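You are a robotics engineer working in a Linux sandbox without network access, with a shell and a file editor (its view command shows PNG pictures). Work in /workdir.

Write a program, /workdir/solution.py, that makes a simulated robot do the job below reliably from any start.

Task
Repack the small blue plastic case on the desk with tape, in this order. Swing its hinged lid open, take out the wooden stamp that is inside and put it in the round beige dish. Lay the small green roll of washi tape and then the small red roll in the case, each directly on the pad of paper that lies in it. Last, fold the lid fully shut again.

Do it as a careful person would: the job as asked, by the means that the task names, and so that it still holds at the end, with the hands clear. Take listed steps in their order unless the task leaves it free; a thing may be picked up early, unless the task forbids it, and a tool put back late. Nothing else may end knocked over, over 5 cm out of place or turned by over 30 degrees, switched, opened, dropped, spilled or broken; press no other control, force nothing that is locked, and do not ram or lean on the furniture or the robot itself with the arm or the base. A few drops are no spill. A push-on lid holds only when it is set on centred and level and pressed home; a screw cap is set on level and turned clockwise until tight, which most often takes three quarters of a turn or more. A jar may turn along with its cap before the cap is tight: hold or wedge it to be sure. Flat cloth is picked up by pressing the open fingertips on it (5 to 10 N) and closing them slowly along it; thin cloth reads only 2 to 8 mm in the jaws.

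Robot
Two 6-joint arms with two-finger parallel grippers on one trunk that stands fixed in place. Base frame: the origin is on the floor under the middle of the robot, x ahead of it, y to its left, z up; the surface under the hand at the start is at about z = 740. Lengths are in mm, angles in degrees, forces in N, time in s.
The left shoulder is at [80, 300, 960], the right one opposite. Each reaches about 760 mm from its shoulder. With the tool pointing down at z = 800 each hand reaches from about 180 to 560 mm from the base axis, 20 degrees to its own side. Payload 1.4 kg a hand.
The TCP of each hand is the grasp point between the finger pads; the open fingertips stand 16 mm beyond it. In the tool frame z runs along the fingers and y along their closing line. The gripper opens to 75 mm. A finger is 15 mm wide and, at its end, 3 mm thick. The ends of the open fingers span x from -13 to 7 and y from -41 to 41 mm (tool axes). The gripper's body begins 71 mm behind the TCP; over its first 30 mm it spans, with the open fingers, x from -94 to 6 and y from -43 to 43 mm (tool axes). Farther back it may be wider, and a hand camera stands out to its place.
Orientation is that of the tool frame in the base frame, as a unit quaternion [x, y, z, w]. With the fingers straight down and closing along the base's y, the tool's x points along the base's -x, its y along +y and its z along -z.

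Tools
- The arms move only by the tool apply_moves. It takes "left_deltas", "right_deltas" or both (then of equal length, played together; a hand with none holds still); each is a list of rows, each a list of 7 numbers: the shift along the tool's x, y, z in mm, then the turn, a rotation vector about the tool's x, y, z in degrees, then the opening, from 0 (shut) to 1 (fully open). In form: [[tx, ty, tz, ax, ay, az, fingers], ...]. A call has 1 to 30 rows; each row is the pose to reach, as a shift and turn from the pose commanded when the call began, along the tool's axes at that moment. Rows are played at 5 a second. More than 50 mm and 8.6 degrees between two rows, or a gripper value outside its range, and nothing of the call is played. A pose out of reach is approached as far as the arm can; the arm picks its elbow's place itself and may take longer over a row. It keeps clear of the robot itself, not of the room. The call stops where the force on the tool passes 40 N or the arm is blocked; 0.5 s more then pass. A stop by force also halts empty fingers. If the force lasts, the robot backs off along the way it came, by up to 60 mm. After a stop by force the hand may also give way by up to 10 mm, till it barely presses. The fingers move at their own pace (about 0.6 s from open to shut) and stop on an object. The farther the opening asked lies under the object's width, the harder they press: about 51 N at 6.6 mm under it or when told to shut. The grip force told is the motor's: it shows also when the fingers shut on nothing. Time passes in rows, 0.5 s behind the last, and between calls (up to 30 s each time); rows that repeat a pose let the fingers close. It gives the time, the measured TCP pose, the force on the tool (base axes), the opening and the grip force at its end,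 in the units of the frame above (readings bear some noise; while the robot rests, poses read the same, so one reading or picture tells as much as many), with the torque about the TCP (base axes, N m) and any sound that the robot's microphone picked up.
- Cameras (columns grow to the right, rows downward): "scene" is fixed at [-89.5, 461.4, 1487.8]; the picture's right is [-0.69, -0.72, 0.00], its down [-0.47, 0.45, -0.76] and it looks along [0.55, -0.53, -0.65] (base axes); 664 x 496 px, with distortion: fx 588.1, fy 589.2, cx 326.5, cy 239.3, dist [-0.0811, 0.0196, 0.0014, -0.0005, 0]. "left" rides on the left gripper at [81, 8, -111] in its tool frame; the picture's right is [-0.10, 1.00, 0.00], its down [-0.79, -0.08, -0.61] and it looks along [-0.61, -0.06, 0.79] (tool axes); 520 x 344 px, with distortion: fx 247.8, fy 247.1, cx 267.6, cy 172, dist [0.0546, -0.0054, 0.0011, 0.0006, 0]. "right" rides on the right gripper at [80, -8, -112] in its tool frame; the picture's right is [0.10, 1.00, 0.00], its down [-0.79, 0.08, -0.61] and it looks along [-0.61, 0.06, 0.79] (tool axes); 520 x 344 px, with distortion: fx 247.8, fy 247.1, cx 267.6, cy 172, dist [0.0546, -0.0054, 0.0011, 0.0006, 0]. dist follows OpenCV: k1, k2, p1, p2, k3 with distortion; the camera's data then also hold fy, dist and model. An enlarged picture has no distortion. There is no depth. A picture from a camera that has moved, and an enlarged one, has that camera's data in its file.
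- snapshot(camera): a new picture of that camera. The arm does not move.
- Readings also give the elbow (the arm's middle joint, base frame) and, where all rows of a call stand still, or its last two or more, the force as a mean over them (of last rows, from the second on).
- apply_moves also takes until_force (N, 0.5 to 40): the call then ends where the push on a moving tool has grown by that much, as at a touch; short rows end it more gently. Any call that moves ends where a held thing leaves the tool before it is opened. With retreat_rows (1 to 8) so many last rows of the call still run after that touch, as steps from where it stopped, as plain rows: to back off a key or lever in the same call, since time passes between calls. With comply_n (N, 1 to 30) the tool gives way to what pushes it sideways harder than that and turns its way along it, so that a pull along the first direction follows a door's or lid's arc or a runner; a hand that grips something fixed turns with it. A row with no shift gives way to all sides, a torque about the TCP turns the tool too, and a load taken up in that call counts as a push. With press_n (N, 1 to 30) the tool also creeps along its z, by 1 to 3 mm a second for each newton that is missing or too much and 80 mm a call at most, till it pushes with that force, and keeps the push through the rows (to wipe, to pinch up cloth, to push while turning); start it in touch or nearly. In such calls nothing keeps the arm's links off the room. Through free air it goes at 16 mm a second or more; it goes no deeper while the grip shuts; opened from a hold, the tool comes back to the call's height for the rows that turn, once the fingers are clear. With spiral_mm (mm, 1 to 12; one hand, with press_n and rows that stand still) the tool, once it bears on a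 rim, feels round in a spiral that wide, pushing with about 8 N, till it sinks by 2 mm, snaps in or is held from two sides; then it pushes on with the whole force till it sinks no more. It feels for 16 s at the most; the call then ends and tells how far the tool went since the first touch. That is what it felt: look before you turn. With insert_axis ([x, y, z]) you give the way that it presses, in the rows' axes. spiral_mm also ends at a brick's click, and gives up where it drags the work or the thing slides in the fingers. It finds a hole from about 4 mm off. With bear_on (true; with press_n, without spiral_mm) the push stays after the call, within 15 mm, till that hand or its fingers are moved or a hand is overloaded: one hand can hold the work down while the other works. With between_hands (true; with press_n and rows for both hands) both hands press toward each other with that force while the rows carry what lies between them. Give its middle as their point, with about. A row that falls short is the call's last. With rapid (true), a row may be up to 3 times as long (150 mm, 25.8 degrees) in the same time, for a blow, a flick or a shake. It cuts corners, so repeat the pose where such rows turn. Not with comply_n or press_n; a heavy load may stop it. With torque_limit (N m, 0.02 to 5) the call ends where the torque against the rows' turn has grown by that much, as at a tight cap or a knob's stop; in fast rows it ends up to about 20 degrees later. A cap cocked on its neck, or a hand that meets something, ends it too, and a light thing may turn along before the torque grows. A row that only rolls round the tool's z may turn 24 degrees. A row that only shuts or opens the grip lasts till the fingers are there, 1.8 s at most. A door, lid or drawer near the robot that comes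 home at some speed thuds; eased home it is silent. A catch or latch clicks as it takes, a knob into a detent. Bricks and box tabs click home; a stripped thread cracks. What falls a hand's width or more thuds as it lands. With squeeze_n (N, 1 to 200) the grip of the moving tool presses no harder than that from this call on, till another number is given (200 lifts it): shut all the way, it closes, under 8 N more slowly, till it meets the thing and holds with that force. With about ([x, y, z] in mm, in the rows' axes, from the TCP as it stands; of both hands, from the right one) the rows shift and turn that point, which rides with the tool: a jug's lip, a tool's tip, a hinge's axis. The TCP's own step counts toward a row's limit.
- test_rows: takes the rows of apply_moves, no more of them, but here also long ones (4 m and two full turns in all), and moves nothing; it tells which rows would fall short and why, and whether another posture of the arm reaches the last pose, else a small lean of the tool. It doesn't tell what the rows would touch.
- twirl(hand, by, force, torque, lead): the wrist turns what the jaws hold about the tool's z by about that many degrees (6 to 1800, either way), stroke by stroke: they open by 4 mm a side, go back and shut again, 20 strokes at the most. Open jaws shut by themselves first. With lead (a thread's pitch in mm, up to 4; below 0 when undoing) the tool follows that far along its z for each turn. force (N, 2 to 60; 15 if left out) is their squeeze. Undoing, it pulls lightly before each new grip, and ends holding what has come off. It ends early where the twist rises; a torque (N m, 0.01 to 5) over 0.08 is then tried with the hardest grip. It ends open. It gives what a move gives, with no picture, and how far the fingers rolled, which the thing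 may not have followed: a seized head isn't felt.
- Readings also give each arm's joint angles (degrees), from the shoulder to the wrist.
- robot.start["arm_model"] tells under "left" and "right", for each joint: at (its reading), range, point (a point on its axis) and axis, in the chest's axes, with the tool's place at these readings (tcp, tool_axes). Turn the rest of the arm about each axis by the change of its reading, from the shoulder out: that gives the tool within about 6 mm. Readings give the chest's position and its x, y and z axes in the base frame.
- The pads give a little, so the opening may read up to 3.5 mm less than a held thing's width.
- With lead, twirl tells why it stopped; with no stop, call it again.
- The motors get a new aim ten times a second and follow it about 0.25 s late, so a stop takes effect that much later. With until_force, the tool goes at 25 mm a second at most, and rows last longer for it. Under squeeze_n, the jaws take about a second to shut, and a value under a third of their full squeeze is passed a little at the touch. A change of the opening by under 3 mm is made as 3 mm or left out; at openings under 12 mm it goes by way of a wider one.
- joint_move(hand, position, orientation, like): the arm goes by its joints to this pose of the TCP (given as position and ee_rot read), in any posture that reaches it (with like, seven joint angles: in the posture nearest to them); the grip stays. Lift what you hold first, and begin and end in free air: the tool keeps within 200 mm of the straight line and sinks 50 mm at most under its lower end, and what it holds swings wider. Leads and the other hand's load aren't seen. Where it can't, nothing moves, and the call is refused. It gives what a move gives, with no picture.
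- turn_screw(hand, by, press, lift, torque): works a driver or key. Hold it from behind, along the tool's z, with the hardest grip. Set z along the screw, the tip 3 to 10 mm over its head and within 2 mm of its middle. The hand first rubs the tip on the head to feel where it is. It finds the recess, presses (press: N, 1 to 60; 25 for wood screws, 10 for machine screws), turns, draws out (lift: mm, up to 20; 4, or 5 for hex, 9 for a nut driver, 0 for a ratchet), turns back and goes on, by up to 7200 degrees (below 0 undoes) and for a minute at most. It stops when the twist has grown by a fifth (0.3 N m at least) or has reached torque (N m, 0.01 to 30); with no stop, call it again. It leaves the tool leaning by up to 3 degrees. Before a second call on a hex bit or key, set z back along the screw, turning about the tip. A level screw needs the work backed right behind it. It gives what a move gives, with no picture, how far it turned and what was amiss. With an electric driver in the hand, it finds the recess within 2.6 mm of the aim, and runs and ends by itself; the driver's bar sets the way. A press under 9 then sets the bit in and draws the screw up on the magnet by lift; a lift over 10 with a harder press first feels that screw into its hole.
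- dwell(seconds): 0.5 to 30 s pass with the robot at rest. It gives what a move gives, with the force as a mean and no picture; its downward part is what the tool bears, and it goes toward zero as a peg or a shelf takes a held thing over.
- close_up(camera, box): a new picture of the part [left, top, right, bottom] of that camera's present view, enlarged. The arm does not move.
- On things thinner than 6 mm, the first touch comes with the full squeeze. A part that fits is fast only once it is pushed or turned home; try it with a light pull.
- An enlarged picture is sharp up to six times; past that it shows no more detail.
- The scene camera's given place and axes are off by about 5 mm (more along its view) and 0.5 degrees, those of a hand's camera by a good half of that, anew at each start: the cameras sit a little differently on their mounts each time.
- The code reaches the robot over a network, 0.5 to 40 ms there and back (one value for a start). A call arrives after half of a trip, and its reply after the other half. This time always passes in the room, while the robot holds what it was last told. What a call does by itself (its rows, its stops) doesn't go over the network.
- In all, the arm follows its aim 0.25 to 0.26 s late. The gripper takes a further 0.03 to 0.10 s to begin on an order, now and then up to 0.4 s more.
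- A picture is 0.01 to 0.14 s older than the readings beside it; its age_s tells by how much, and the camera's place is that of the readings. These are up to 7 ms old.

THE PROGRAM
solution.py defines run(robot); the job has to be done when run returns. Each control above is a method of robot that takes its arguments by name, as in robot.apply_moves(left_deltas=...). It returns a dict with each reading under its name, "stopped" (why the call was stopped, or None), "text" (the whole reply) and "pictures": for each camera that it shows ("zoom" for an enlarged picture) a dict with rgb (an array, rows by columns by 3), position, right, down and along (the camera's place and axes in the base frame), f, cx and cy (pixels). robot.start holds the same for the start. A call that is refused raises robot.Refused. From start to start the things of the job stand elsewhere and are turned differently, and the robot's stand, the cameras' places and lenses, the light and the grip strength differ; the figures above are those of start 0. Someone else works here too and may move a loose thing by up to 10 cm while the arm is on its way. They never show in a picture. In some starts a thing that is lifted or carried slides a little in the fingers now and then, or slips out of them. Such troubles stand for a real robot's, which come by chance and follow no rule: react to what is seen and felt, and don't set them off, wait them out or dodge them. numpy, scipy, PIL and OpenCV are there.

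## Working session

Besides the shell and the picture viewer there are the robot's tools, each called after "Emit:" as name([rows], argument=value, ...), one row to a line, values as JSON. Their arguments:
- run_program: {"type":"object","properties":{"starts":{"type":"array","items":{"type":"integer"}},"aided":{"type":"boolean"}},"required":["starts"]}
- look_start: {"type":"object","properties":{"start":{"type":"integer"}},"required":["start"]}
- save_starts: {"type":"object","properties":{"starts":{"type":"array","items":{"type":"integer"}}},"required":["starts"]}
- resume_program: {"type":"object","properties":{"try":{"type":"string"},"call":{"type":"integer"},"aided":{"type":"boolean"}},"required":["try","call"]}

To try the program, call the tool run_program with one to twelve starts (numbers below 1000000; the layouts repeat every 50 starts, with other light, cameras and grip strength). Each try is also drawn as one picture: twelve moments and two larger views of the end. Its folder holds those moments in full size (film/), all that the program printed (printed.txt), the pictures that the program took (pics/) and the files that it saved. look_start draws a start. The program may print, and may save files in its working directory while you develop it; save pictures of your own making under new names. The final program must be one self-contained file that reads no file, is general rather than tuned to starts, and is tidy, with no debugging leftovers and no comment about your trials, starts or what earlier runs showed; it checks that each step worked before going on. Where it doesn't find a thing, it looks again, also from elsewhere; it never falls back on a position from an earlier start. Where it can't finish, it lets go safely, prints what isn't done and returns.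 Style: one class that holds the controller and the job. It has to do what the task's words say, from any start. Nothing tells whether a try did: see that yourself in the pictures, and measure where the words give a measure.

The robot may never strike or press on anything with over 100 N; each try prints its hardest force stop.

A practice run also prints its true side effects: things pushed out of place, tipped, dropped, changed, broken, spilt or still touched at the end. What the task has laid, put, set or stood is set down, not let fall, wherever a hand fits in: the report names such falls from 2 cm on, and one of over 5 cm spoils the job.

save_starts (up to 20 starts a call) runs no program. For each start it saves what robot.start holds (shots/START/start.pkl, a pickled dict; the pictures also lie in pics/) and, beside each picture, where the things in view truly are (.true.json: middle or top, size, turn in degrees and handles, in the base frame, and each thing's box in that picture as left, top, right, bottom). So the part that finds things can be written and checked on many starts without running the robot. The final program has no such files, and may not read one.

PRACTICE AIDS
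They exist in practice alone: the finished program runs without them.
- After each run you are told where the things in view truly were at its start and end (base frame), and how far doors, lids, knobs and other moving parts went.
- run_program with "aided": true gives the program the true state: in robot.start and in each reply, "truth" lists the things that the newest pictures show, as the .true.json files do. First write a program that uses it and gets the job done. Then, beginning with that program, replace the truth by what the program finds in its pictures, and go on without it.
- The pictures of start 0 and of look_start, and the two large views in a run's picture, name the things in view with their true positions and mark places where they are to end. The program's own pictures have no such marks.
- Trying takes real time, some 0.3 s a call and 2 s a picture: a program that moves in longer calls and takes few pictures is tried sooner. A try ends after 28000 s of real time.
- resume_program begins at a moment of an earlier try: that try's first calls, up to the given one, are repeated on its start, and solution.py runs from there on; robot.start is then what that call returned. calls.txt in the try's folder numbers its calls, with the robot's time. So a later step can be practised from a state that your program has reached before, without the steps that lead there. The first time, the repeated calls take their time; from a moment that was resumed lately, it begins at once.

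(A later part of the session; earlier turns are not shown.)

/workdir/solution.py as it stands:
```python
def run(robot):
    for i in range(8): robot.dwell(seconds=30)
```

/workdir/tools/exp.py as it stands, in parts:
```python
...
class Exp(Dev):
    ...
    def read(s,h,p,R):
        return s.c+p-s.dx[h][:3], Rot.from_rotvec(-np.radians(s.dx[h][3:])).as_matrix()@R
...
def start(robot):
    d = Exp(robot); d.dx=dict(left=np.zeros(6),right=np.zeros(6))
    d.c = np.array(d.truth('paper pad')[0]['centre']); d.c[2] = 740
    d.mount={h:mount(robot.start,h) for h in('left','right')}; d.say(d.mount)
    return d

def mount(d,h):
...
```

View /workdir/view/a.png

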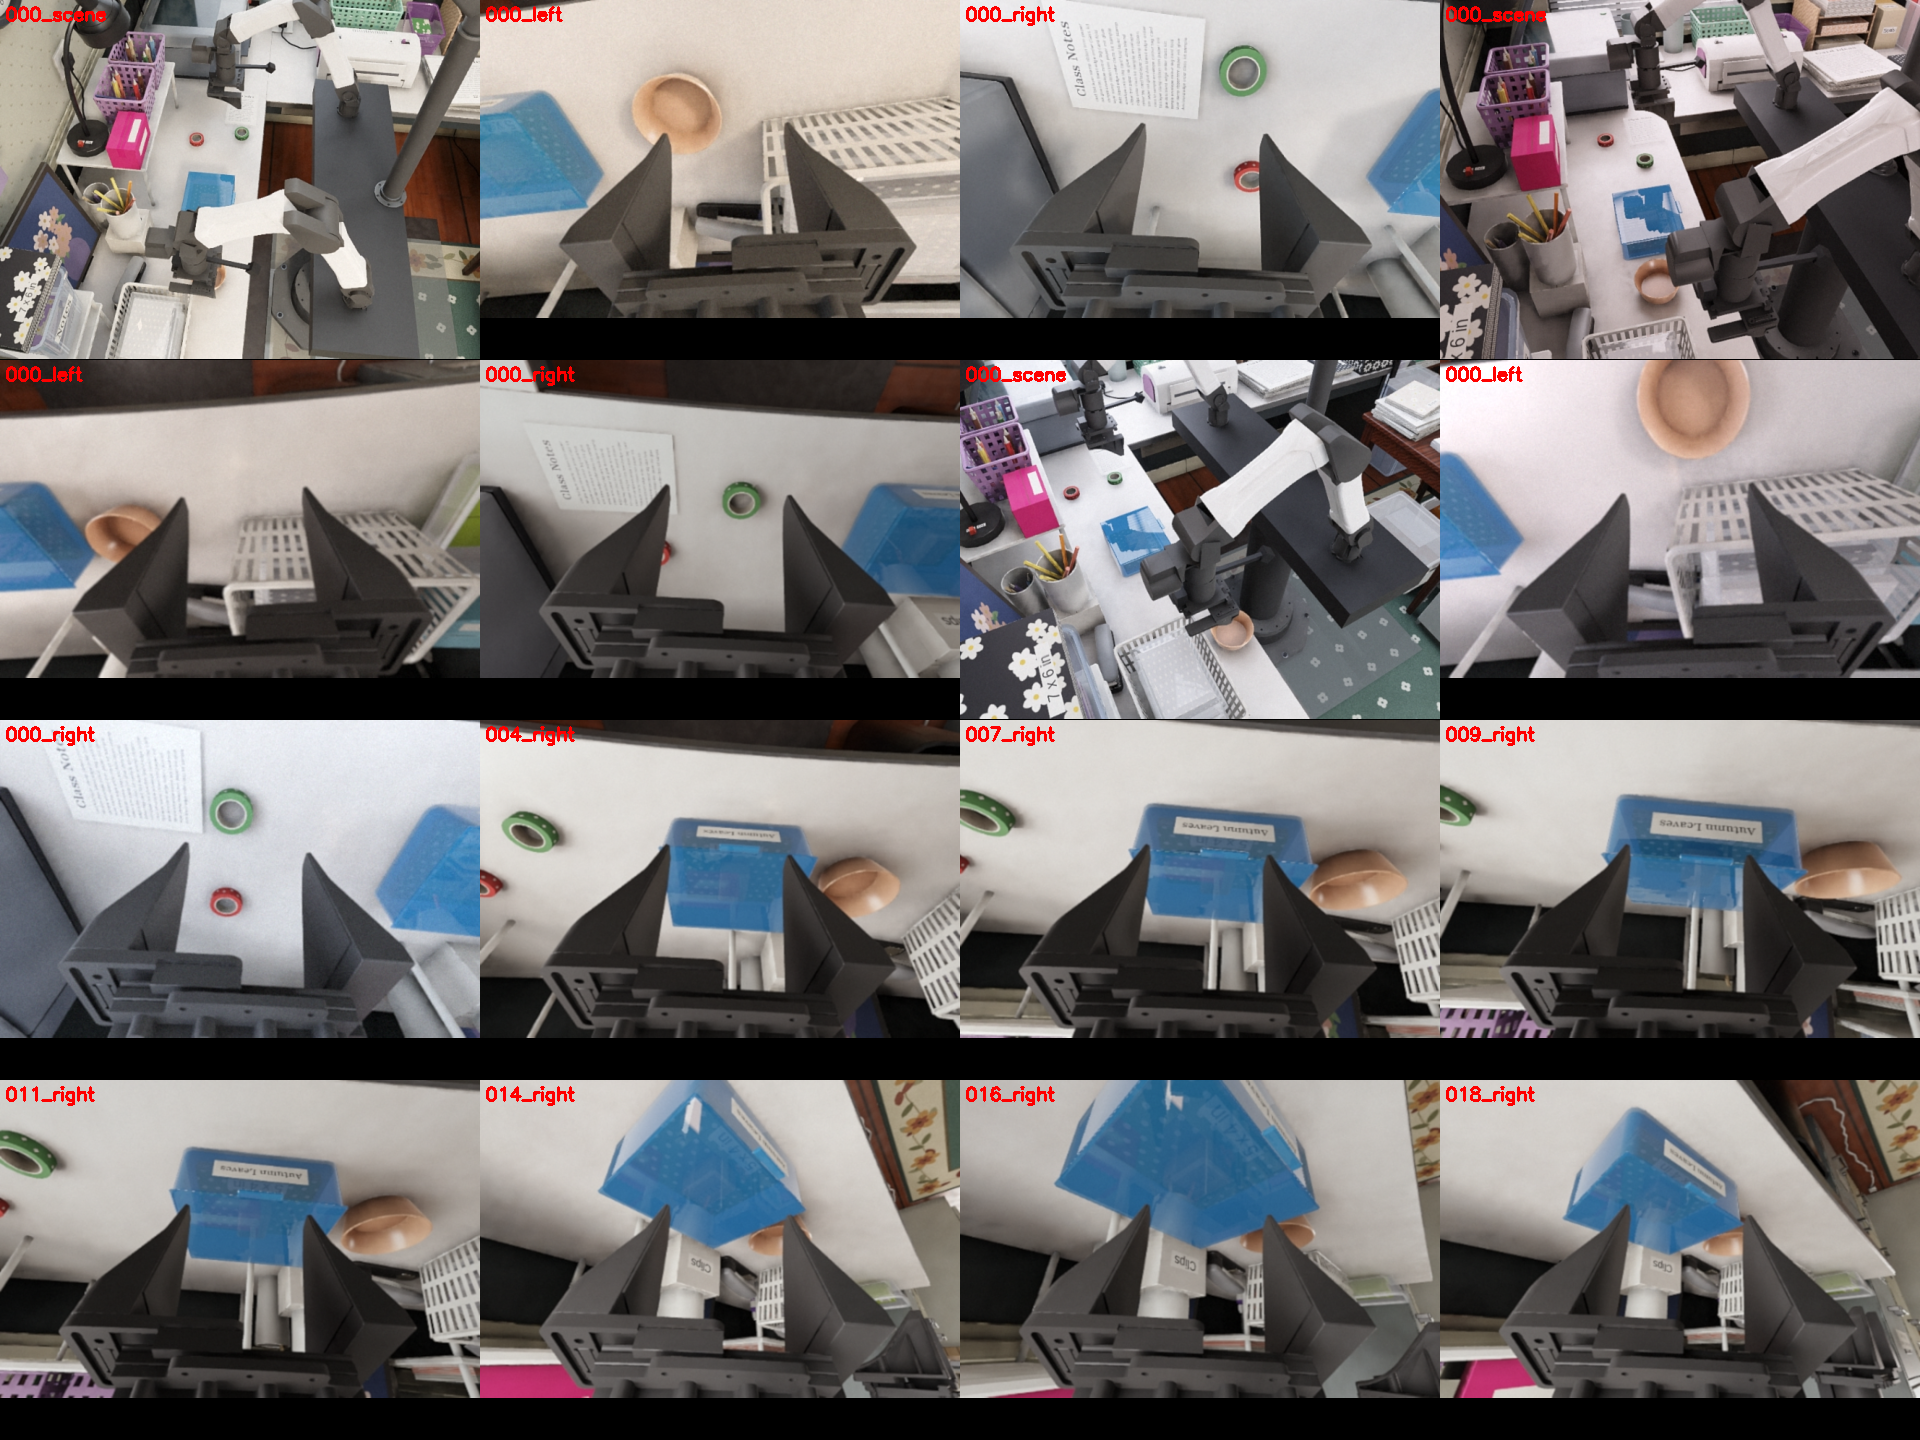

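```bash
mkdir -p /workdir/src; cd /workdir; cat > src/core.py <<'EOF'
import cv2
import numpy as np
from scipy.ndimage import gaussian_filter, map_coordinates
from scipy.spatial.transform import Rotation

HANDS = ("left", "right")
SIDE = {"left": 1, "right": -1}
DESK = 740.0

JOINTS = [0, 1, 3, 4, 5, 6]
STIFFNESS = np.array([80.0, 80.0, 80.0, 10.0, 10.0, 10.0])
DEAD_BAND = np.array([0.22, 0.6, 0.42, 0.3, 0.33, 0.3])
LINK_FLEX = 0.17
TIP = np.array([0.0, 0.0, 16.0])
CORNER = np.array([-5.3, 0.0, 16.0])

HEEL = np.array([70.0, 0.0, 0.0])
HINGE = np.array([72.0, 0.0, 57.0])


def turn(x=0.0, y=0.0, z=0.0):
    """Rotation matrix of a rotation vector in degrees."""
    return cv2.Rodrigues(np.radians([x, y, z], dtype=float))[0]


def turn_between(start, end):
    return Rotation.from_matrix(end @ start.T).as_rotvec(degrees=True)


def facing(yaw, pitch):
    """Tool axes with the fingers down, swung by pitch toward the heading yaw."""
    return turn(z=yaw) @ turn(y=-pitch) @ np.diag([-1.0, 1.0, -1.0])


def block(xs, ys, zs):
    return np.array([[x, y, z] for x in xs for y in ys for z in zs], float)


def prism(a, b, radius, zs, steps=5):
    """Corners of an upright prism over a rounded rectangle of half sides a and b."""
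    ring = [(sx * (a - radius + radius * np.cos(t)), sy * (b - radius + radius * np.sin(t)))
            for sx in (1, -1) for sy in (1, -1) for t in np.linspace(0, np.pi / 2, steps)]
    return np.array([[x, y, z] for x, y in ring for z in zs])


BODY = prism(69.8, 79.7, 11.5, (0, 56))
LID = block((-69.5, 69.5), (-79.5, 79.5), (56, 59))
TAB = block((-78, -69.5), (-20, 20), (56, 59.5))
LABEL = block((-70.1,), (-45.8, 45.8), (15.4, 36.5))
ROLL = prism(24, 24, 24, (0, 15), 9)


class Aim:
    """A pose for a point of the tool, with the jaws' opening and the force to exert there."""

    def __init__(self, at, axes, width=None, point=TIP, force=(0, 0, 0)):
        self.at, self.axes, self.width = np.array(at, float), axes, width
        self.point, self.force = np.array(point, float), np.array(force, float)


class Repacker:
    def __init__(self, robot):
        self.robot = robot
        self.now = start = robot.start
        self.chest = np.array(start["chest position"], float), np.array(start["chest axes"], float).T
        self.joints, self.sent, self.width, self.mount, self.seen_at = {}, {}, {}, {}, {}
        self.bias = {h: np.zeros(6) for h in HANDS}
        self.way = {h: np.zeros(6) for h in HANDS}
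        self.goal, self.load = {}, {}
        self.take_reading(start)
        self.slots, spreads = {}, []
        for name, spread in (("left", [2.0] * 6 + [0.5] * 3 + [0.4] * 3), ("right", [2.0] * 6 + [0.5] * 3 + [0.4] * 3),
                             ("scene", [5] * 3 + [0.5] * 3), ("case", [0] * 6), ("dish", [0] * 4), ("green", [0] * 4),
                             ("red", [0] * 4), ("stamp", [0] * 4), ("pad", [0] * 4)):
            self.slots[name] = np.arange(len(spreads), len(spreads) + len(spread))
            spreads += spread
        self.state = np.zeros(len(spreads))
        self.cover = np.diag(np.square(spreads) + 1e-4)
        self.known = set()
        for hand in HANDS:
            self.resync(hand)
            self.width[hand] = min(75.0, start[hand + "_width"])
            self.find_mount(hand)

    # ------------------------------------------------------------------ arms

    def chain(self, hand, angles):
        """TCP position, axes and Jacobian (m and rad) at these joint angles."""
        model = self.robot.start["arm_model"][hand]
        shift, spin = self.chest
        points, axes = [], []
        for joint, angle in zip(JOINTS, angles):
            axis, point = np.array(model["axis"][joint]), np.array(model["point"][joint])
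            axis = axis / np.linalg.norm(axis)
            points.append(spin @ point + shift)
            axes.append(spin @ axis)
            step = turn(*axis * (angle - model["at"][joint]))
            shift, spin = spin @ (point - step @ point) + shift, spin @ step
        tcp, axes = spin @ np.array(model["tcp"]) + shift, np.array(axes)
        u, _, v = np.linalg.svd(np.array(model["tool_axes"]).T)
        return tcp, spin @ u @ v, np.vstack([np.cross(axes, tcp - np.array(points)).T / 1000, axes.T])

    def solve(self, hand, tcp, axes, angles):
        """Joint angles for a pose, starting from nearby ones."""
        for _ in range(25):
            at, spin, jacobian = self.chain(hand, angles)
            miss = np.r_[(tcp - at) / 1000, np.radians(turn_between(spin, axes))]
            if np.abs(miss).max() < 2e-5:
                break
            step = np.degrees(np.linalg.solve(jacobian.T @ jacobian + 1e-5 * np.eye(6), jacobian.T @ miss))
            angles = angles + step / max(1.0, np.abs(step).max() / 20)
        return angles

    def take_reading(self, reply):
        self.now = reply
        for hand in HANDS:
            axes = Rotation.from_quat(reply[hand + "_ee_rot"]).as_matrix()
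            rough = np.array(reply[hand + "_joint angles"])[JOINTS]
            self.joints[hand] = self.solve(hand, np.array(reply[hand + "_position"]), axes, rough)

    def resync(self, hand):
        """After a stop the robot aims at where the arm stands."""
        self.sent[hand] = self.joints[hand].copy()
        self.bias[hand], self.way[hand] = np.zeros(6), np.zeros(6)
        self.goal[hand], self.load[hand] = None, np.zeros(6)

    def true_joints(self, hand, state=None):
        state = self.state if state is None else state
        return self.joints[hand] + state[self.slots[hand][:6]] - LINK_FLEX * (self.sent[hand] - self.joints[hand])

    def where(self, hand, point=TIP):
        """Where a point of the tool truly is, and the tool's axes."""
        tcp, axes, _ = self.chain(hand, self.true_joints(hand))
        return tcp + axes @ point, axes

    def command(self, hand, angles, load):
        """Joint command that holds the arm at these true angles under a load (N and N m at the TCP)."""
        bend = np.degrees(self.chain(hand, angles)[2].T @ load / STIFFNESS)
        lead = self.bias[hand] + DEAD_BAND * self.way[hand]
        return angles - self.state[self.slots[hand][:6]] + (1 + LINK_FLEX) * bend + lead

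    def move(self, step=35.0, swing=6.0, rest=1, **paths):
        """Lead the named hands together through their lists of aims. False if the move was cut short."""
        paths = {h: p if isinstance(p, list) else [p] for h, p in paths.items()}
        angles = {h: self.true_joints(h) if self.goal[h] is None else self.goal[h] for h in paths}
        rows = []
        for aims in zip(*paths.values()):
            legs, count = {}, 1
            for hand, aim in zip(paths, aims):
                tcp, axes, _ = self.chain(hand, angles[hand])
                begin, twist = tcp + axes @ aim.point, turn_between(axes, aim.axes)
                load = np.r_[aim.force, np.cross(aim.axes @ aim.point / 1000, aim.force)]
                legs[hand] = aim, begin, axes, twist, self.load[hand], load
                effort = 6 * np.linalg.norm(load[:3] - self.load[hand][:3])
                count = max(count, int(np.ceil((np.linalg.norm(aim.at - begin) + effort) / step)),
                            int(np.ceil(np.linalg.norm(twist) / swing)))
            for part in np.arange(1, count + 1) / count:
                row = {}
                for hand, (aim, begin, axes, twist, old, new) in legs.items():
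                    spin = turn(*twist * part) @ axes
                    reached = self.solve(hand, begin + (aim.at - begin) * part - spin @ aim.point, spin, angles[hand])
                    self.way[hand] = np.clip(self.way[hand] + (reached - angles[hand]) / 0.3, -1, 1)
                    angles[hand], self.load[hand] = reached, old + (new - old) * part
                    if aim.width is not None:
                        self.width[hand] = aim.width
                    row[hand] = self.command(hand, reached, self.load[hand]), self.width[hand]
                rows.append(row)
        self.goal.update(angles)
        return self.play(rows + rows[-1:] * rest)

    def play(self, rows):
        """Send rows of joint commands and openings, split so that they keep the robot's limits."""
        hands = list(rows[0])
        poses, before = [], {h: self.sent[h] for h in hands}
        for row in rows:
            count = 1
            for hand in hands:
                a, b = self.chain(hand, before[hand]), self.chain(hand, row[hand][0])
                count = max(count, int(np.ceil(np.linalg.norm(b[0] - a[0]) / 45)),
                            int(np.ceil(np.linalg.norm(turn_between(a[1], b[1])) / 7.5)))
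            for part in np.arange(1, count + 1) / count:
                poses.append({h: (before[h] + (row[h][0] - before[h]) * part, row[h][1]) for h in hands})
            before = {h: row[h][0] for h in hands}
        for first in range(0, len(poses), 30):
            batch, deltas = poses[first:first + 30], {}
            for hand in hands:
                origin, axes, _ = self.chain(hand, self.sent[hand])
                deltas[hand + "_deltas"] = lines = []
                for pose in batch:
                    tcp, spin, _ = self.chain(hand, pose[hand][0])
                    line = np.r_[axes.T @ (tcp - origin), axes.T @ turn_between(axes, spin), pose[hand][1] / 75]
                    lines.append(line.tolist())
            self.take_reading(self.robot.apply_moves(**deltas))
            self.sent.update({h: batch[-1][h][0] for h in hands})
            if self.now["stopped"] or "out of reach" in self.now["text"]:
                for hand in HANDS if self.now["stopped"] else hands:
                    self.resync(hand)
                return False
        return True

    def settle(self, *hands, within=1.2, tries=3):
        """In free air, work off what joint friction and sag leave of the way to the last aim."""
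        for _ in range(tries):
            row = {}
            for hand in hands:
                if self.goal[hand] is None:
                    continue
                tcp, axes, _ = self.chain(hand, self.goal[hand])
                if np.linalg.norm(tcp + axes @ TIP - self.where(hand)[0]) < within:
                    continue
                miss = self.goal[hand] - self.true_joints(hand)
                way = np.where(np.abs(miss) > 0.08, np.sign(miss), self.way[hand])
                self.bias[hand] += np.where(way * self.way[hand] > 0.5, 0.85, 0.3) * miss
                self.way[hand] = way
                row[hand] = self.command(hand, self.goal[hand], self.load[hand]), self.width[hand]
            if not row:
                break
            self.play([row, row])

    def grip(self, hand, width, rows=1):
        self.width[hand] = width
        return self.play([{hand: (self.sent[hand], width)}] * rows)

    # ---------------------------------------------------------------- vision

    @staticmethod
    def project(camera, points):
        lens, origin, axes = camera
        local = (points - origin) @ axes
        x, y = local[:, :2].T / np.maximum(local[:, 2], 5)
        k1, k2, p1, p2 = lens.get("dist", np.zeros(5))[:4]
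        r = np.minimum(x * x + y * y, 3)
        gain = 1 + k1 * r + k2 * r * r
        return np.c_[lens["f"] * (x * gain + 2 * p1 * x * y + p2 * (r + 2 * x * x)) + lens["cx"],
                     lens.get("fy", lens["f"]) * (y * gain + p1 * (r + 2 * y * y) + 2 * p2 * x * y) + lens["cy"]]

    @staticmethod
    def nominal(picture):
        axes = Rotation.from_matrix(np.array([picture["right"], picture["down"], picture["along"]]).T).as_matrix()
        return np.array(picture["position"], float), axes

    def camera(self, name, picture, state):
        """Lens, position and axes of a camera, with the errors that the state holds."""
        errors = state[self.slots[name]]
        if name == "scene":
            origin, axes = self.nominal(picture)
            return picture, origin + errors[:3], turn(*errors[3:]) @ axes
        tcp, spin, _ = self.chain(name, self.true_joints(name, state))
        origin, axes = self.mount[name]
        return picture, tcp + spin @ (origin + errors[6:9]), spin @ turn(*errors[9:]) @ axes

    @staticmethod
    def find_edges(image, pixels, normals, reach, contrast):
        """Along each normal, the place where the image falls most steeply."""
        steps = np.arange(-reach - 2, reach + 2.1, 0.5)
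        line = pixels[:, None] + normals[:, None] * steps[None, :, None]
        values = map_coordinates(image, [line[..., 1], line[..., 0]], order=1, mode="nearest")
        fall, steps = values[:, :-4] - values[:, 4:], steps[2:-2]
        best = np.argmax(fall * np.exp(-0.5 * (steps / reach) ** 2), 1).clip(1, len(steps) - 2)
        a, b, c = (fall[np.arange(len(best)), best + i] for i in (-1, 0, 1))
        found = pixels + normals * (steps[best] + 0.25 * np.clip((a - c) / (a - 2 * b + c - 1e-9), -2, 2))[:, None]
        inside = (found > 3).all(1) & (found < np.array(image.shape[::-1]) - 4).all(1)
        return found, (b > contrast) & inside

    def find_mount(self, hand):
        """Place the hand's camera in the tool frame by the outline of the open fingertips."""
        picture = self.robot.start["pictures"][hand]
        tcp, spin, _ = self.chain(hand, self.joints[hand])
        origin, axes = self.nominal(picture)
        origin, axes = spin.T @ (origin - tcp), spin.T @ axes
        dark = -gaussian_filter(picture["rgb"].max(2) / 255, 0.7)
        points, along, sense = [], [], []
        for side in (1, -1):
            rim = np.array([[6.3, 5.2, 0], [5.9, 2.7, 16], [5.9, 0, 16], [-5.3, 0, 16], [-22.3, 0, -4]])
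            rim[:, 1] = side * (rim[:, 1] + self.now[hand + "_width"] / 2)
            for i, count in enumerate((8, 2, 5, 10)):
                for part in np.linspace(0.15, 0.85, count) if count > 2 else (0.35, 0.65):
                    points.append(rim[i] + (rim[i + 1] - rim[i]) * part)
                    along.append(rim[i + 1] - rim[i])
                    sense.append(-side)
        points, along, shift = np.array(points), np.array(along), np.zeros(3)
        for reach in (16, 12, 8, 4, 2):
            def shown(offset, spots=points):
                return self.project((picture, origin + offset, axes), spots)
            tangent = shown(shift, points + 0.01 * along) - shown(shift)
            normals = tangent[:, ::-1] * [1, -1] * (np.array(sense) / np.linalg.norm(tangent, axis=1))[:, None]
            found, good = self.find_edges(dark, shown(shift), normals, reach, 0.08)
            shift, _ = self.regress(lambda s: ((shown(s) - found) * normals).sum(1)[good], shift, np.zeros(3),
                                    np.eye(3) * (reach / 16) ** 2, reach / 4, 1.0, 6)
        self.mount[hand] = origin + shift, axes

    @staticmethod
    def regress(residual, value, prior, information, scale, sigma, rounds):
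        """Robust Gauss-Newton fit against a Gaussian prior; also gives the information gained."""
        miss = residual(value)
        slopes = np.array([(residual(value + 0.01 * unit) - miss) / 0.01 for unit in np.eye(len(value))]).T
        begin = value
        for _ in range(rounds):
            weights = 1 / (1 + ((miss + slopes @ (value - begin)) / scale) ** 2) / sigma ** 2
            gained = slopes.T @ (slopes * weights[:, None])
            pull = information @ (prior - begin) - slopes.T @ (weights * miss)
            value = begin + np.linalg.solve(information + gained, pull)
        return value, gained

    def assume(self, name, value, spread):
        """Set what is believed of a thing, unrelated to all that was seen before."""
        slot = self.slots[name]
        self.state[slot] = value
        self.cover[slot, :] = self.cover[:, slot] = 0
        self.cover[slot, slot] = np.square(spread) + 1e-4
        self.known.add(name)

    def doubt(self, name, spread):
        slot = self.slots[name][:len(spread)]
        self.cover[slot, slot] += np.square(spread)

    def belief(self, name):
        return self.state[self.slots[name]].copy()

    def on_case(self, points, pose=None, lid=False):
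        """Base coordinates of points of the case's body or lid. Pose: x, y, z, yaw, tilt, lid angle."""
        pose = self.belief("case") if pose is None else pose
        points = np.array(points, float)
        if lid:
            points = (points - HINGE) @ turn(y=pose[5]).T + HINGE
        return ((points - HEEL) @ turn(y=pose[4]).T + HEEL) @ turn(z=pose[3]).T + pose[:3]

    def solids(self, name, state):
        """The convex parts of a thing, in base coordinates."""
        pose = state[self.slots[name]]
        if name == "case":
            return [self.on_case(LID, pose, True), self.on_case(BODY, pose), self.on_case(TAB, pose, True),
                    self.on_case(LABEL, pose)]
        return [SHAPES[name] @ turn(z=pose[3]).T + pose[:3]]

    @staticmethod
    def colours(picture):
        """Maps in which each thing stands out, scaled so that the desk is white."""
        image = gaussian_filter(picture["rgb"].astype(np.float32), (0.7, 0.7, 0))
        top, low = image.max(2), image.min(2)
        pale = (top > 0.7 * np.percentile(top, 90)) & (top - low < 0.25 * top) & (top < 252)
        r, g, b = np.moveaxis(image / np.median(image[pale] if pale.sum() > 200 else image.reshape(-1, 3), 0), 2, 0)
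        return {"light": (r + g + b) / 3, "case": b - r, "red": r - g, "green": g - (r + b) / 2, "dish": r - b,
                "stamp": r - b}

    def silhouette(self, camera, solid, covers):
        """Points on the outline of a convex solid, as mixes of its corners, with their pixels and normals."""
        lens, origin, axes = camera

        def flat(points):
            local = (points - origin) @ axes
            return (lens["f"] * local[:, :2] / np.maximum(local[:, 2:], 5)).astype(np.float32)
        if ((solid - origin) @ axes[:, 2]).min() < 10:
            return np.zeros((0, len(solid))), np.zeros((0, 2)), np.zeros((0, 2))
        corners, unit = flat(solid), np.eye(len(solid))
        ring = cv2.convexHull(corners, returnPoints=False).ravel()
        mix, along, owed = [], [], 0.0
        for i, j in zip(ring, np.roll(ring, -1)):
            length = min(600.0, np.linalg.norm(corners[i] - corners[j]))
            owed += length / 4
            count = int(owed)
            owed -= count
            for part in (np.arange(count) + 0.5) / max(count, 1):
                if length < 20 or min(part, 1 - part) * length > 3:
                    mix.append(unit[i] * (1 - part) + unit[j] * part)
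                    along.append(solid[j] - solid[i])
        mix, along = np.reshape(mix, (-1, len(solid))), np.reshape(along, (-1, 3))
        pixels = self.project(camera, mix @ solid)
        tangent = self.project(camera, mix @ solid + 0.01 * along) - pixels
        normals = tangent[:, ::-1] * [1, -1] / (np.linalg.norm(tangent, axis=1)[:, None] + 1e-12)
        free = (pixels > 0).all(1) & (pixels < lens["rgb"].shape[1::-1]).all(1)
        spots = flat(mix @ solid)
        for cover, margin in covers:
            hull = cv2.convexHull(flat(cover))
            for i in np.flatnonzero(free):
                free[i] = cv2.pointPolygonTest(hull, spots[i].tolist(), True) < margin
        return mix[free], pixels[free], normals[free]

    def match(self, name, picture, maps, things, state, reach):
        """Pair outline points of the things with edges in the picture."""
        camera = self.camera(name, picture, state)
        case = self.solids("case", state) if "case" in self.known else []
        pairs = []
        for thing in things:
            solids = self.solids(thing, state)
            if thing == "case":
                jobs = [(0, [(case[1], 1), (case[2], -1)], 1), (1, [(case[0], -1.5), (case[2], -1)], 1)]
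                front = np.cross(case[3][1] - case[3][0], case[3][2] - case[3][0])
                if reach <= 6 and front @ (camera[1] - case[3][0]) > 30 * np.linalg.norm(front):
                    jobs.append((3, [], -1))
            else:
                jobs = [(0, [(part, -2) for part in case[:2]], 1)]
            for part, covers, sign in jobs:
                mix, pixels, normals = self.silhouette(camera, solids[part], covers)
                if len(mix):
                    found, good = self.find_edges(sign * maps[thing], pixels, normals, reach, 0.06)
                    beyond = found + 3 * normals
                    good &= map_coordinates(maps["light"], beyond.T[::-1], order=1, mode="nearest") > 0.45
                    pairs.append((thing, part, mix[good], found[good], normals[good]))
        return pairs

    def track(self, name, picture, things):
        """Fit the things' outlines to a picture, and with them the camera's and the arm's errors."""
        if name != "scene":
            travel = np.abs(self.joints[name] - self.seen_at.get(name, self.joints[name]))
            self.doubt(name, 0.08 + 0.008 * travel + 0.002 * travel.max())
            self.seen_at[name] = self.joints[name].copy()
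        maps, state = self.colours(picture), self.state.copy()
        used = np.concatenate([self.slots[n] for n in (name, *things)])
        information = np.linalg.inv(self.cover[np.ix_(used, used)])

        def residual(values):
            trial = state.copy()
            trial[used] = values
            camera = self.camera(name, picture, trial)
            solids = {thing: self.solids(thing, trial) for thing in things}
            return np.concatenate([((self.project(camera, mix @ solids[thing][part]) - found) * normals).sum(1)
                                   for thing, part, mix, found, normals in pairs])
        for reach in (25, 18, 10, 6, 3, 2):
            pairs = self.match(name, picture, maps, things, state, reach)
            if sum(len(pair[2]) for pair in pairs) < 8:
                return dict.fromkeys(things, 0)
            state[used], gained = self.regress(residual, state[used], self.state[used], information, reach / 4,
                                               1.5 + reach / 4, 5)
        gain = self.cover[:, used] @ information
        self.state += gain @ (state[used] - self.state[used])
        self.cover -= gain @ (self.cover[np.ix_(used, used)] - np.linalg.inv(information + gained)) @ gain.T
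        self.cover = (self.cover + self.cover.T) / 2
        self.pairs = pairs
        return {thing: sum(len(pair[2]) for pair in pairs if pair[0] == thing) for thing in things}

    def snap(self, name):
        picture = self.robot.snapshot(camera=name)["pictures"][name]
        if name != "scene":
            origin, axes = self.nominal(picture)
            spin = axes @ self.mount[name][1].T
            self.joints[name] = self.solve(name, origin - spin @ self.rough_mount[name], spin, self.joints[name])
        return picture

    def look(self, name, *things):
        return self.track(name, self.snap(name), things)


SHAPES = {"green": ROLL, "red": ROLL, "dish": np.vstack([prism(36, 36, 36, (0,), 9), prism(48, 48, 48, (36,), 9)]),
          "stamp": block((-25, 25), (-18, 18), (0, 30)), "pad": block((-55, 55), (-65, 65), (0, 12))}
EOF
python3 - <<'EOF'
import re
s=open('/workdir/src/core.py').read()
s=s.replace("""        self.mount[hand] = origin + shift, axes
""","""        self.mount[hand] = origin + shift, axes
        self.rough_mount[hand] = origin
""").replace("        self.goal, self.load = {}, {}\n","        self.goal, self.load, self.rough_mount = {}, {}, {}\n")
open('/workdir/src/core.py','w').write(s)
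EOF
cat > src/dev.py <<'EOF'

import pickle as _pk, os as _os
np.set_printoptions(precision=1, suppress=True, linewidth=220)
class Spy:
    def __init__(s, robot): s.r = robot; s.start = robot.start; s.Refused = getattr(robot, 'Refused', Exception); s.log = [('start', {}, robot.start)]; s.n = 0; s.truth = robot.start.get('truth', [])
    def __getattr__(s, name):
        f = getattr(s.r, name)
        def g(**kw):
            s.n += 1; rep = f(**kw); s.log.append((name, kw, rep))
            if rep.get('truth'): s.truth = rep['truth']
            return rep
        return g
def say(*a): print(*a, file=open('out.txt', 'a'))
def overlay(self, name, picture, things, sc=2):
    im = cv2.resize(picture['rgb'][:, :, ::-1], None, fx=sc, fy=sc, interpolation=cv2.INTER_CUBIC); cam = self.camera(name, picture, self.state)
    for t in things:
        for so in self.solids(t, self.state):
            for a in self.silhouette(cam, so, [])[1]: cv2.circle(im, tuple(((a + .5) * sc).astype(int)), 1, (0, 0, 255), -1)
    for p in getattr(self, 'pairs', []):
        for a in p[3]: cv2.circle(im, tuple(((a + .5) * sc).astype(int)), 1, (0, 255, 255), -1)
    return im
class Dev(Repacker):
    def __init__(s, robot): super().__init__(Spy(robot))
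    def true(s, name):
        for _, _, rep in s.robot.log[::-1]:
            L = [t for t in rep.get('truth', []) if t['name'].endswith(name)]
            if L: return L
        return []
    def lid(s):
        t = s.true('case lid')
        return f"lid {t[0]['now']} piv {t[0]['pivot']} ax {t[0]['axis']} tab {t[0]['handles'][0]}" if t else ''
    def play(s, rows):
        ok = super().play(rows); r = s.now
        extra = [l for l in r['text'].split('\n') if not l.split(':')[0].startswith(('left', 'right', 'chest', 't')) or l.startswith('the ')]
        for h in rows[0]:
            g = '' if s.goal[h] is None else s.where(h, np.zeros(3))[0] - s.chain(h, s.goal[h])[0]
            defl = np.linalg.norm(s.chain(h, s.sent[h])[0] - s.chain(h, s.joints[h])[0])
            say(f"  #{s.robot.n} {r['t']} {h[0]} tip", s.where(h)[0], 'err', g, f'defl {defl:.0f} F', r[h + '_force'], 'w', r[h + '_width'], r[h + '_grip_force'], *([] if ok else ['STOP', r['stopped']]), *extra)
        return ok
    def track(s, name, picture, things):
        s.pairs = []; out = super().track(name, picture, things)
        cv2.imwrite(f'v{s.robot.n:03d}_{name}.jpg', overlay(s, name, picture, things))
        say(f'  #{s.robot.n} look', name, out, *[f'{t} {s.belief(t)}' for t in things], 'dq', s.belief(name)[:6], s.lid())
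        return out
    def save(s): _pk.dump(s.robot.log, open('log.pkl', 'wb'))
    def cheat(s):
        t = s.true('case lid')[0]; s.assume('case', [t['pivot'][0] - 72, t['pivot'][1], DESK, 0, 0, 0], [1, 1, 0, .3, 0, 0])
EOF
python3 - <<'EOF'
import pickle
S=pickle.load(open('/workdir/shots/0/start.pkl','rb')); print({k:(v if k not in('pictures','arm_model','text') else '...') for k,v in S.items()}); print({k:v for k,v in S['pictures']['left'].items() if k!='rgb'}); print(S['arm_model']['left'])
EOF
```

```text
{'stopped': None, 'text': '...', 't': 0.0, 'left_position': [397.3, 299.4, 885.7], 'left_ee_rot': [0.004, 1.0, 0.003, 0.001], 'left_force': [-0.6, -0.6, -0.1], 'left_moment': [0.03, -0.04, 0.0], 'left_width': 75.0, 'left_grip_force': 0.0, 'left_joint angles': [0.3, 26.7, 0.0, 93.2, 60.1, 90.4, -0.2], 'left_elbow': [198.8, 299.0, 1195.9], 'right_position': [397.9, -302.5, 884.5], 'right_ee_rot': [-0.001, 1.0, -0.003, 0.002], 'right_force': [-0.5, -0.5, 0.0], 'right_moment': [0.02, 0.0, 0.06], 'right_width': 75.0, 'right_grip_force': 0.0, 'right_joint angles': [-0.3, 26.7, 0.0, 93.3, 59.7, 90.3, -0.3], 'right_elbow': [199.1, -301.1, 1196.0], 'chest position': [-0.1, 0.0, 960.0], 'chest axes': [[1.0, 0.0, 0.0], [0.0, 1.0, 0.0], [0.0, 0.0, 1.0]], 'pictures': '...', 'arm_model': '...'}
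{'position': array([314.9, 307.5, 996.3]), 'right': array([0.108 , 0.9942, 0.0047]), 'down': array([ 0.7855, -0.0882,  0.6125]), 'along': array([ 0.6094, -0.0624, -0.7904]), 'f': 247.8, 'cx': 267.6, 'cy': 172.0, 'fy': 247.1, 'dist': array([ 0.0546, -0.0054,  0.0011,  0.0006,  0.    ]), 'model': 'radial', 'age_s': 0.09}
{'at': [0.31, 26.68, 0.0, 93.16, 60.06, 90.37, -0.22], 'range': [[-148.0, 173.0], [-88.0, 118.0], [0.0, 0.0], [2.0, 175.0], [-88.0, 88.0], [2.0, 178.0], [-118.0, 118.0]], 'point': [[60.0, 300.0, -40.9], [80.0, 299.9, 0.0], [80.0, 299.9, 0.0], [198.5, 299.2, 235.9], [440.9, 297.9, 166.0], [480.5, 297.7, 92.1], [441.1, 298.1, 56.7]], 'axis': [[0.0, 0.0, -1.0], [0.0055, 1.0, 0.0], [0.0, 0.0, 0.0], [0.0055, 1.0, 0.0], [0.0055, 1.0, 0.0], [1.0, -0.0055, 0.0017], [-0.0018, -0.0065, 1.0]], 'slides': [False, False, False, False, False, False, False], 'tcp': [397.3, 299.4, -74.4], 'tool_axes': [[-1.0, 0.0094, -0.0017], [0.0094, 0.9999, 0.0065], [0.0018, 0.0065, -1.0]]}
```

```bash
cd /workdir; cat > src/s1.py <<'EOF'

def survey(d):
    d.cheat(); C = d.on_case
    for h in HANDS:
        s = SIDE[h]
        d.move(**{h: Aim(C([-105, 55 * s, 120]), facing(-15 * s, 25), 75)}, rest=2); d.look(h, 'case')
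        d.move(**{h: Aim(C([-90, 115 * s, 90]), facing(-50 * s, 35), 75)}, rest=2); d.look(h, 'case')
        d.move(**{h: Aim(C([-45, 125 * s, 75]), facing(-90 * s, 45), 0)}, rest=2); d.look(h, 'case')
def pair(d, x, z, gap, f, y0, down=0):
    return {h: Aim([x, y0 + SIDE[h] * (80 + gap), DESK + z], facing(-90 * SIDE[h], 50), 0, CORNER, [0, -SIDE[h] * f, -down]) for h in HANDS}
def pairs(d, L):
    P = [pair(d, *a) for a in L]; return {h: [p[h] for p in P] for h in HANDS}
def run(robot):
    d = Dev(robot)
    try: job(d)
    finally: d.save()
def job(d):
    survey(d); c = d.belief('case'); cx, cy = c[:2]
    d.move(**pair(d, cx - 45, 30, 10, 0, cy), step=15); d.settle(*HANDS)
    d.move(**pair(d, cx - 45, 30, 0, 0, cy), step=4); d.move(**pair(d, cx - 45, 30, 0, 7, cy), step=10)
    d.snap('right'); say(d.lid())
    x1 = max(cx - 85, 335)
    d.move(**pairs(d, [(cx - 55, 80, 0, 7, cy, -1), (x1 - 12, 121, 0, 7, cy, -1.3)]), step=10); d.snap('right'); say(d.lid())
    d.move(**pairs(d, [(x1 - 12, 118, 0, 7, cy, 1), (x1 + 16, 115, 0, 7, cy, 1)]), step=6); d.snap('right'); say(d.lid())
    d.move(**pairs(d, [(x1 + 16, 115, 0, 0, cy), (x1 + 16, 115, 35, 0, cy)]), step=10)
    d.assume('case', [x1 + 16 - 30 - 70, cy, DESK, 0, 90, 0], [8, 6, .5, 4, 2, 0])
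    for h in HANDS: d.look(h, 'case')
    d.snap('scene'); C = d.on_case; yaw = d.belief('case')[3]
    h = 'right' if cy < 40 else 'left'; o = 'left' if h == 'right' else 'right'; s = SIDE[h]
    G = facing(yaw + 90 * s, 50)
    d.move(**{o: [Aim(C([-10, -110 * s, 75]), G, 0, CORNER), Aim(C([10, -100 * s, 75]), G, 0, CORNER), Aim(C([10, -58 * s, 70]), G, 0, CORNER)]}, step=15); d.settle(o)
    Rp = turn(z=yaw) @ turn(y=-10) @ facing(-90 * s, 0); w = 18
    def pry(z, w, F=(0, 0, 0), zc=29): return Aim(C([-70 - z, 0, zc]), Rp, w, [0, -s * (w / 2 + 3), 16], turn(z=yaw) @ F)
    d.move(**{h: [Aim(C([-125, 110 * s, 30]), facing(-90 * s, 30)), pry(45, 60, zc=5)]}, rest=2); d.look(h, 'case')
    d.move(**{h: pry(14, w)}, step=15, rest=2); d.settle(h); d.look(h, 'case')
    d.move(**{h: pry(10, w)}, step=15); d.settle(h)
    d.move(**{h: pry(0, w)}, step=4); d.move(**{h: pry(0, w, [0, 0, -6])}, step=10); d.snap(h)
    J = d.chain(h, d.joints[h])[2]; F = np.array([.08, 0, -1]); per = np.linalg.norm((J @ (J.T @ np.r_[F, 0, 0, 0] / STIFFNESS))[:3]) * 1000; P = min(33, 88 / per); say('per N', per, 'P', P)
    d.move(**{h: pry(0, w, F * P)}, step=12, rest=2); d.snap(h); say(d.lid())
    for w2 in (21, 24, 27, 30, 34, 38, 44):
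        d.move(**{h: pry(0, w2, F * P)}, rest=2); d.snap(h); say(w2, d.lid(), d.now[h + '_mean force'])
        if d.true('case lid')[0]['now'] > 2: break
    d.move(**{h: pry(0, w2)}, step=15); d.move(**{h: pry(40, w2)}, step=15); d.snap(h); say(d.lid())
    d.move(**{o: Aim(C([10, -58 * s, 63]), G, 0, CORNER)}, step=4); d.snap(h); say('pushed', d.lid())
    d.move(**{o: Aim(C([10, -58 * s, 85]), G, 0, CORNER)}, step=4); d.snap(h); say('away', d.lid()); d.robot.dwell(seconds=5); d.snap(h); say(d.lid())
EOF
cat src/core.py src/dev.py src/s1.py > solution.py
```

```text
(no output)
```

Emit:
run_program(starts=[1], aided=true)

```text
start 1: the program crashed; ended at 48 s after 45 calls; force stops 0; side effects: none; picture: runs/027_start1/film.png
truly, at the start (base frame, mm): autumn leaves project case lid middle [459.0, 20.0, 798.0], turned to -0.0 degrees (shut 0.0, open 170.0); rubber stamp middle [460.0, 20.0, 771.0], turned -180.0 degrees; sorting dish middle [430.0, 244.0, 758.0], turned -64.0 degrees; washi tape middle [390.0, -263.0, 747.0], turned -9.0 degrees; paper pad middle [460.0, 20.0, 750.0], turned -90.0 degrees; washi tape middle [535.0, -223.0, 747.0], turned 105.0 degrees; class card middle [400.0, -380.0, 741.0], turned -180.0 degrees; sequin packet middle [536.0, 435.0, 875.0], turned 179.0 degrees; sequin packet middle [532.0, 437.0, 846.0], turned 180.0 degrees; sequin packet middle [536.0, 436.0, 817.0], turned 178.0 degrees; basket middle [535.0, 440.0, 802.0], turned -90.0 degrees; sequin packet middle [531.0, 443.0, 788.0], turned -179.0 degrees; sequin packet middle [532.0, 439.0, 759.0], turned -178.0 degrees; stapler arm middle [635.0, 289.0, 781.0], turned to -0.0 degrees (shut 0.0, open 9.0); stapler middle [635.0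, 290.0, 756.0], turned -100.0 degrees; coloured pencil middle [648.0, 164.0, 910.0], turned -176.0 degrees
truly, at the end (base frame, mm): autumn leaves project case lid middle [458.0, -9.0, 798.0], turned to -0.0 degrees (shut 0.0, open 170.0); rubber stamp middle [470.0, -5.0, 771.0], turned -172.0 degrees; sorting dish middle [430.0, 244.0, 758.0], turned -64.0 degrees; washi tape middle [390.0, -263.0, 747.0], turned -9.0 degrees; paper pad middle [470.0, -5.0, 750.0], turned -82.0 degrees; washi tape middle [535.0, -223.0, 747.0], turned 105.0 degrees; project case middle [459.0, -9.0, 768.0], turned -82.0 degrees; clips carton middle [660.0, 150.0, 785.0], turned -90.0 degrees; coloured pencil middle [646.0, 148.0, 910.0], turned -117.0 degrees; pen cup middle [660.0, 155.0, 890.0], turned 180.0 degrees; coloured pencil middle [648.0, 164.0, 910.0], turned -176.0 degrees; coloured pencil middle [658.0, 140.0, 910.0], turned -56.0 degrees; coloured pencil middle [662.0, 170.0, 910.0], turned 124.0 degrees; stapler middle [635.0, 290.0, 756.0], turned -100.0 degrees; gem box middle [665.0, -15.0, 982.0], turned -90.0 degrees; coloured pencil middle [672.0, 146.0, 910.0], turned 4.0 degrees
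truly, parts that move: autumn leaves project case lid turns from 0 (shut) to 170 (open) degrees: -0 at the start, -0 to -0 on the way, -0 at the end; stapler arm turns from 0 (shut) to 9 (open) degrees: -0 at the start, -0 to -0 on the way, -0 at the end
Traceback (most recent call last):
  File "solution.py", line 508, in run
    try: job(d)
         ~~~^^^
  File "solution.py", line 534, in job
    d.move(**{h: pry(0, w2, F * P)}, rest=2); d.snap(h); say(w2, d.lid(), d.now[h + '_mean force'])
                                                                          ~~~~~^^^^^^^^^^^^^^^^^^^
KeyError: 'right_mean force'
```

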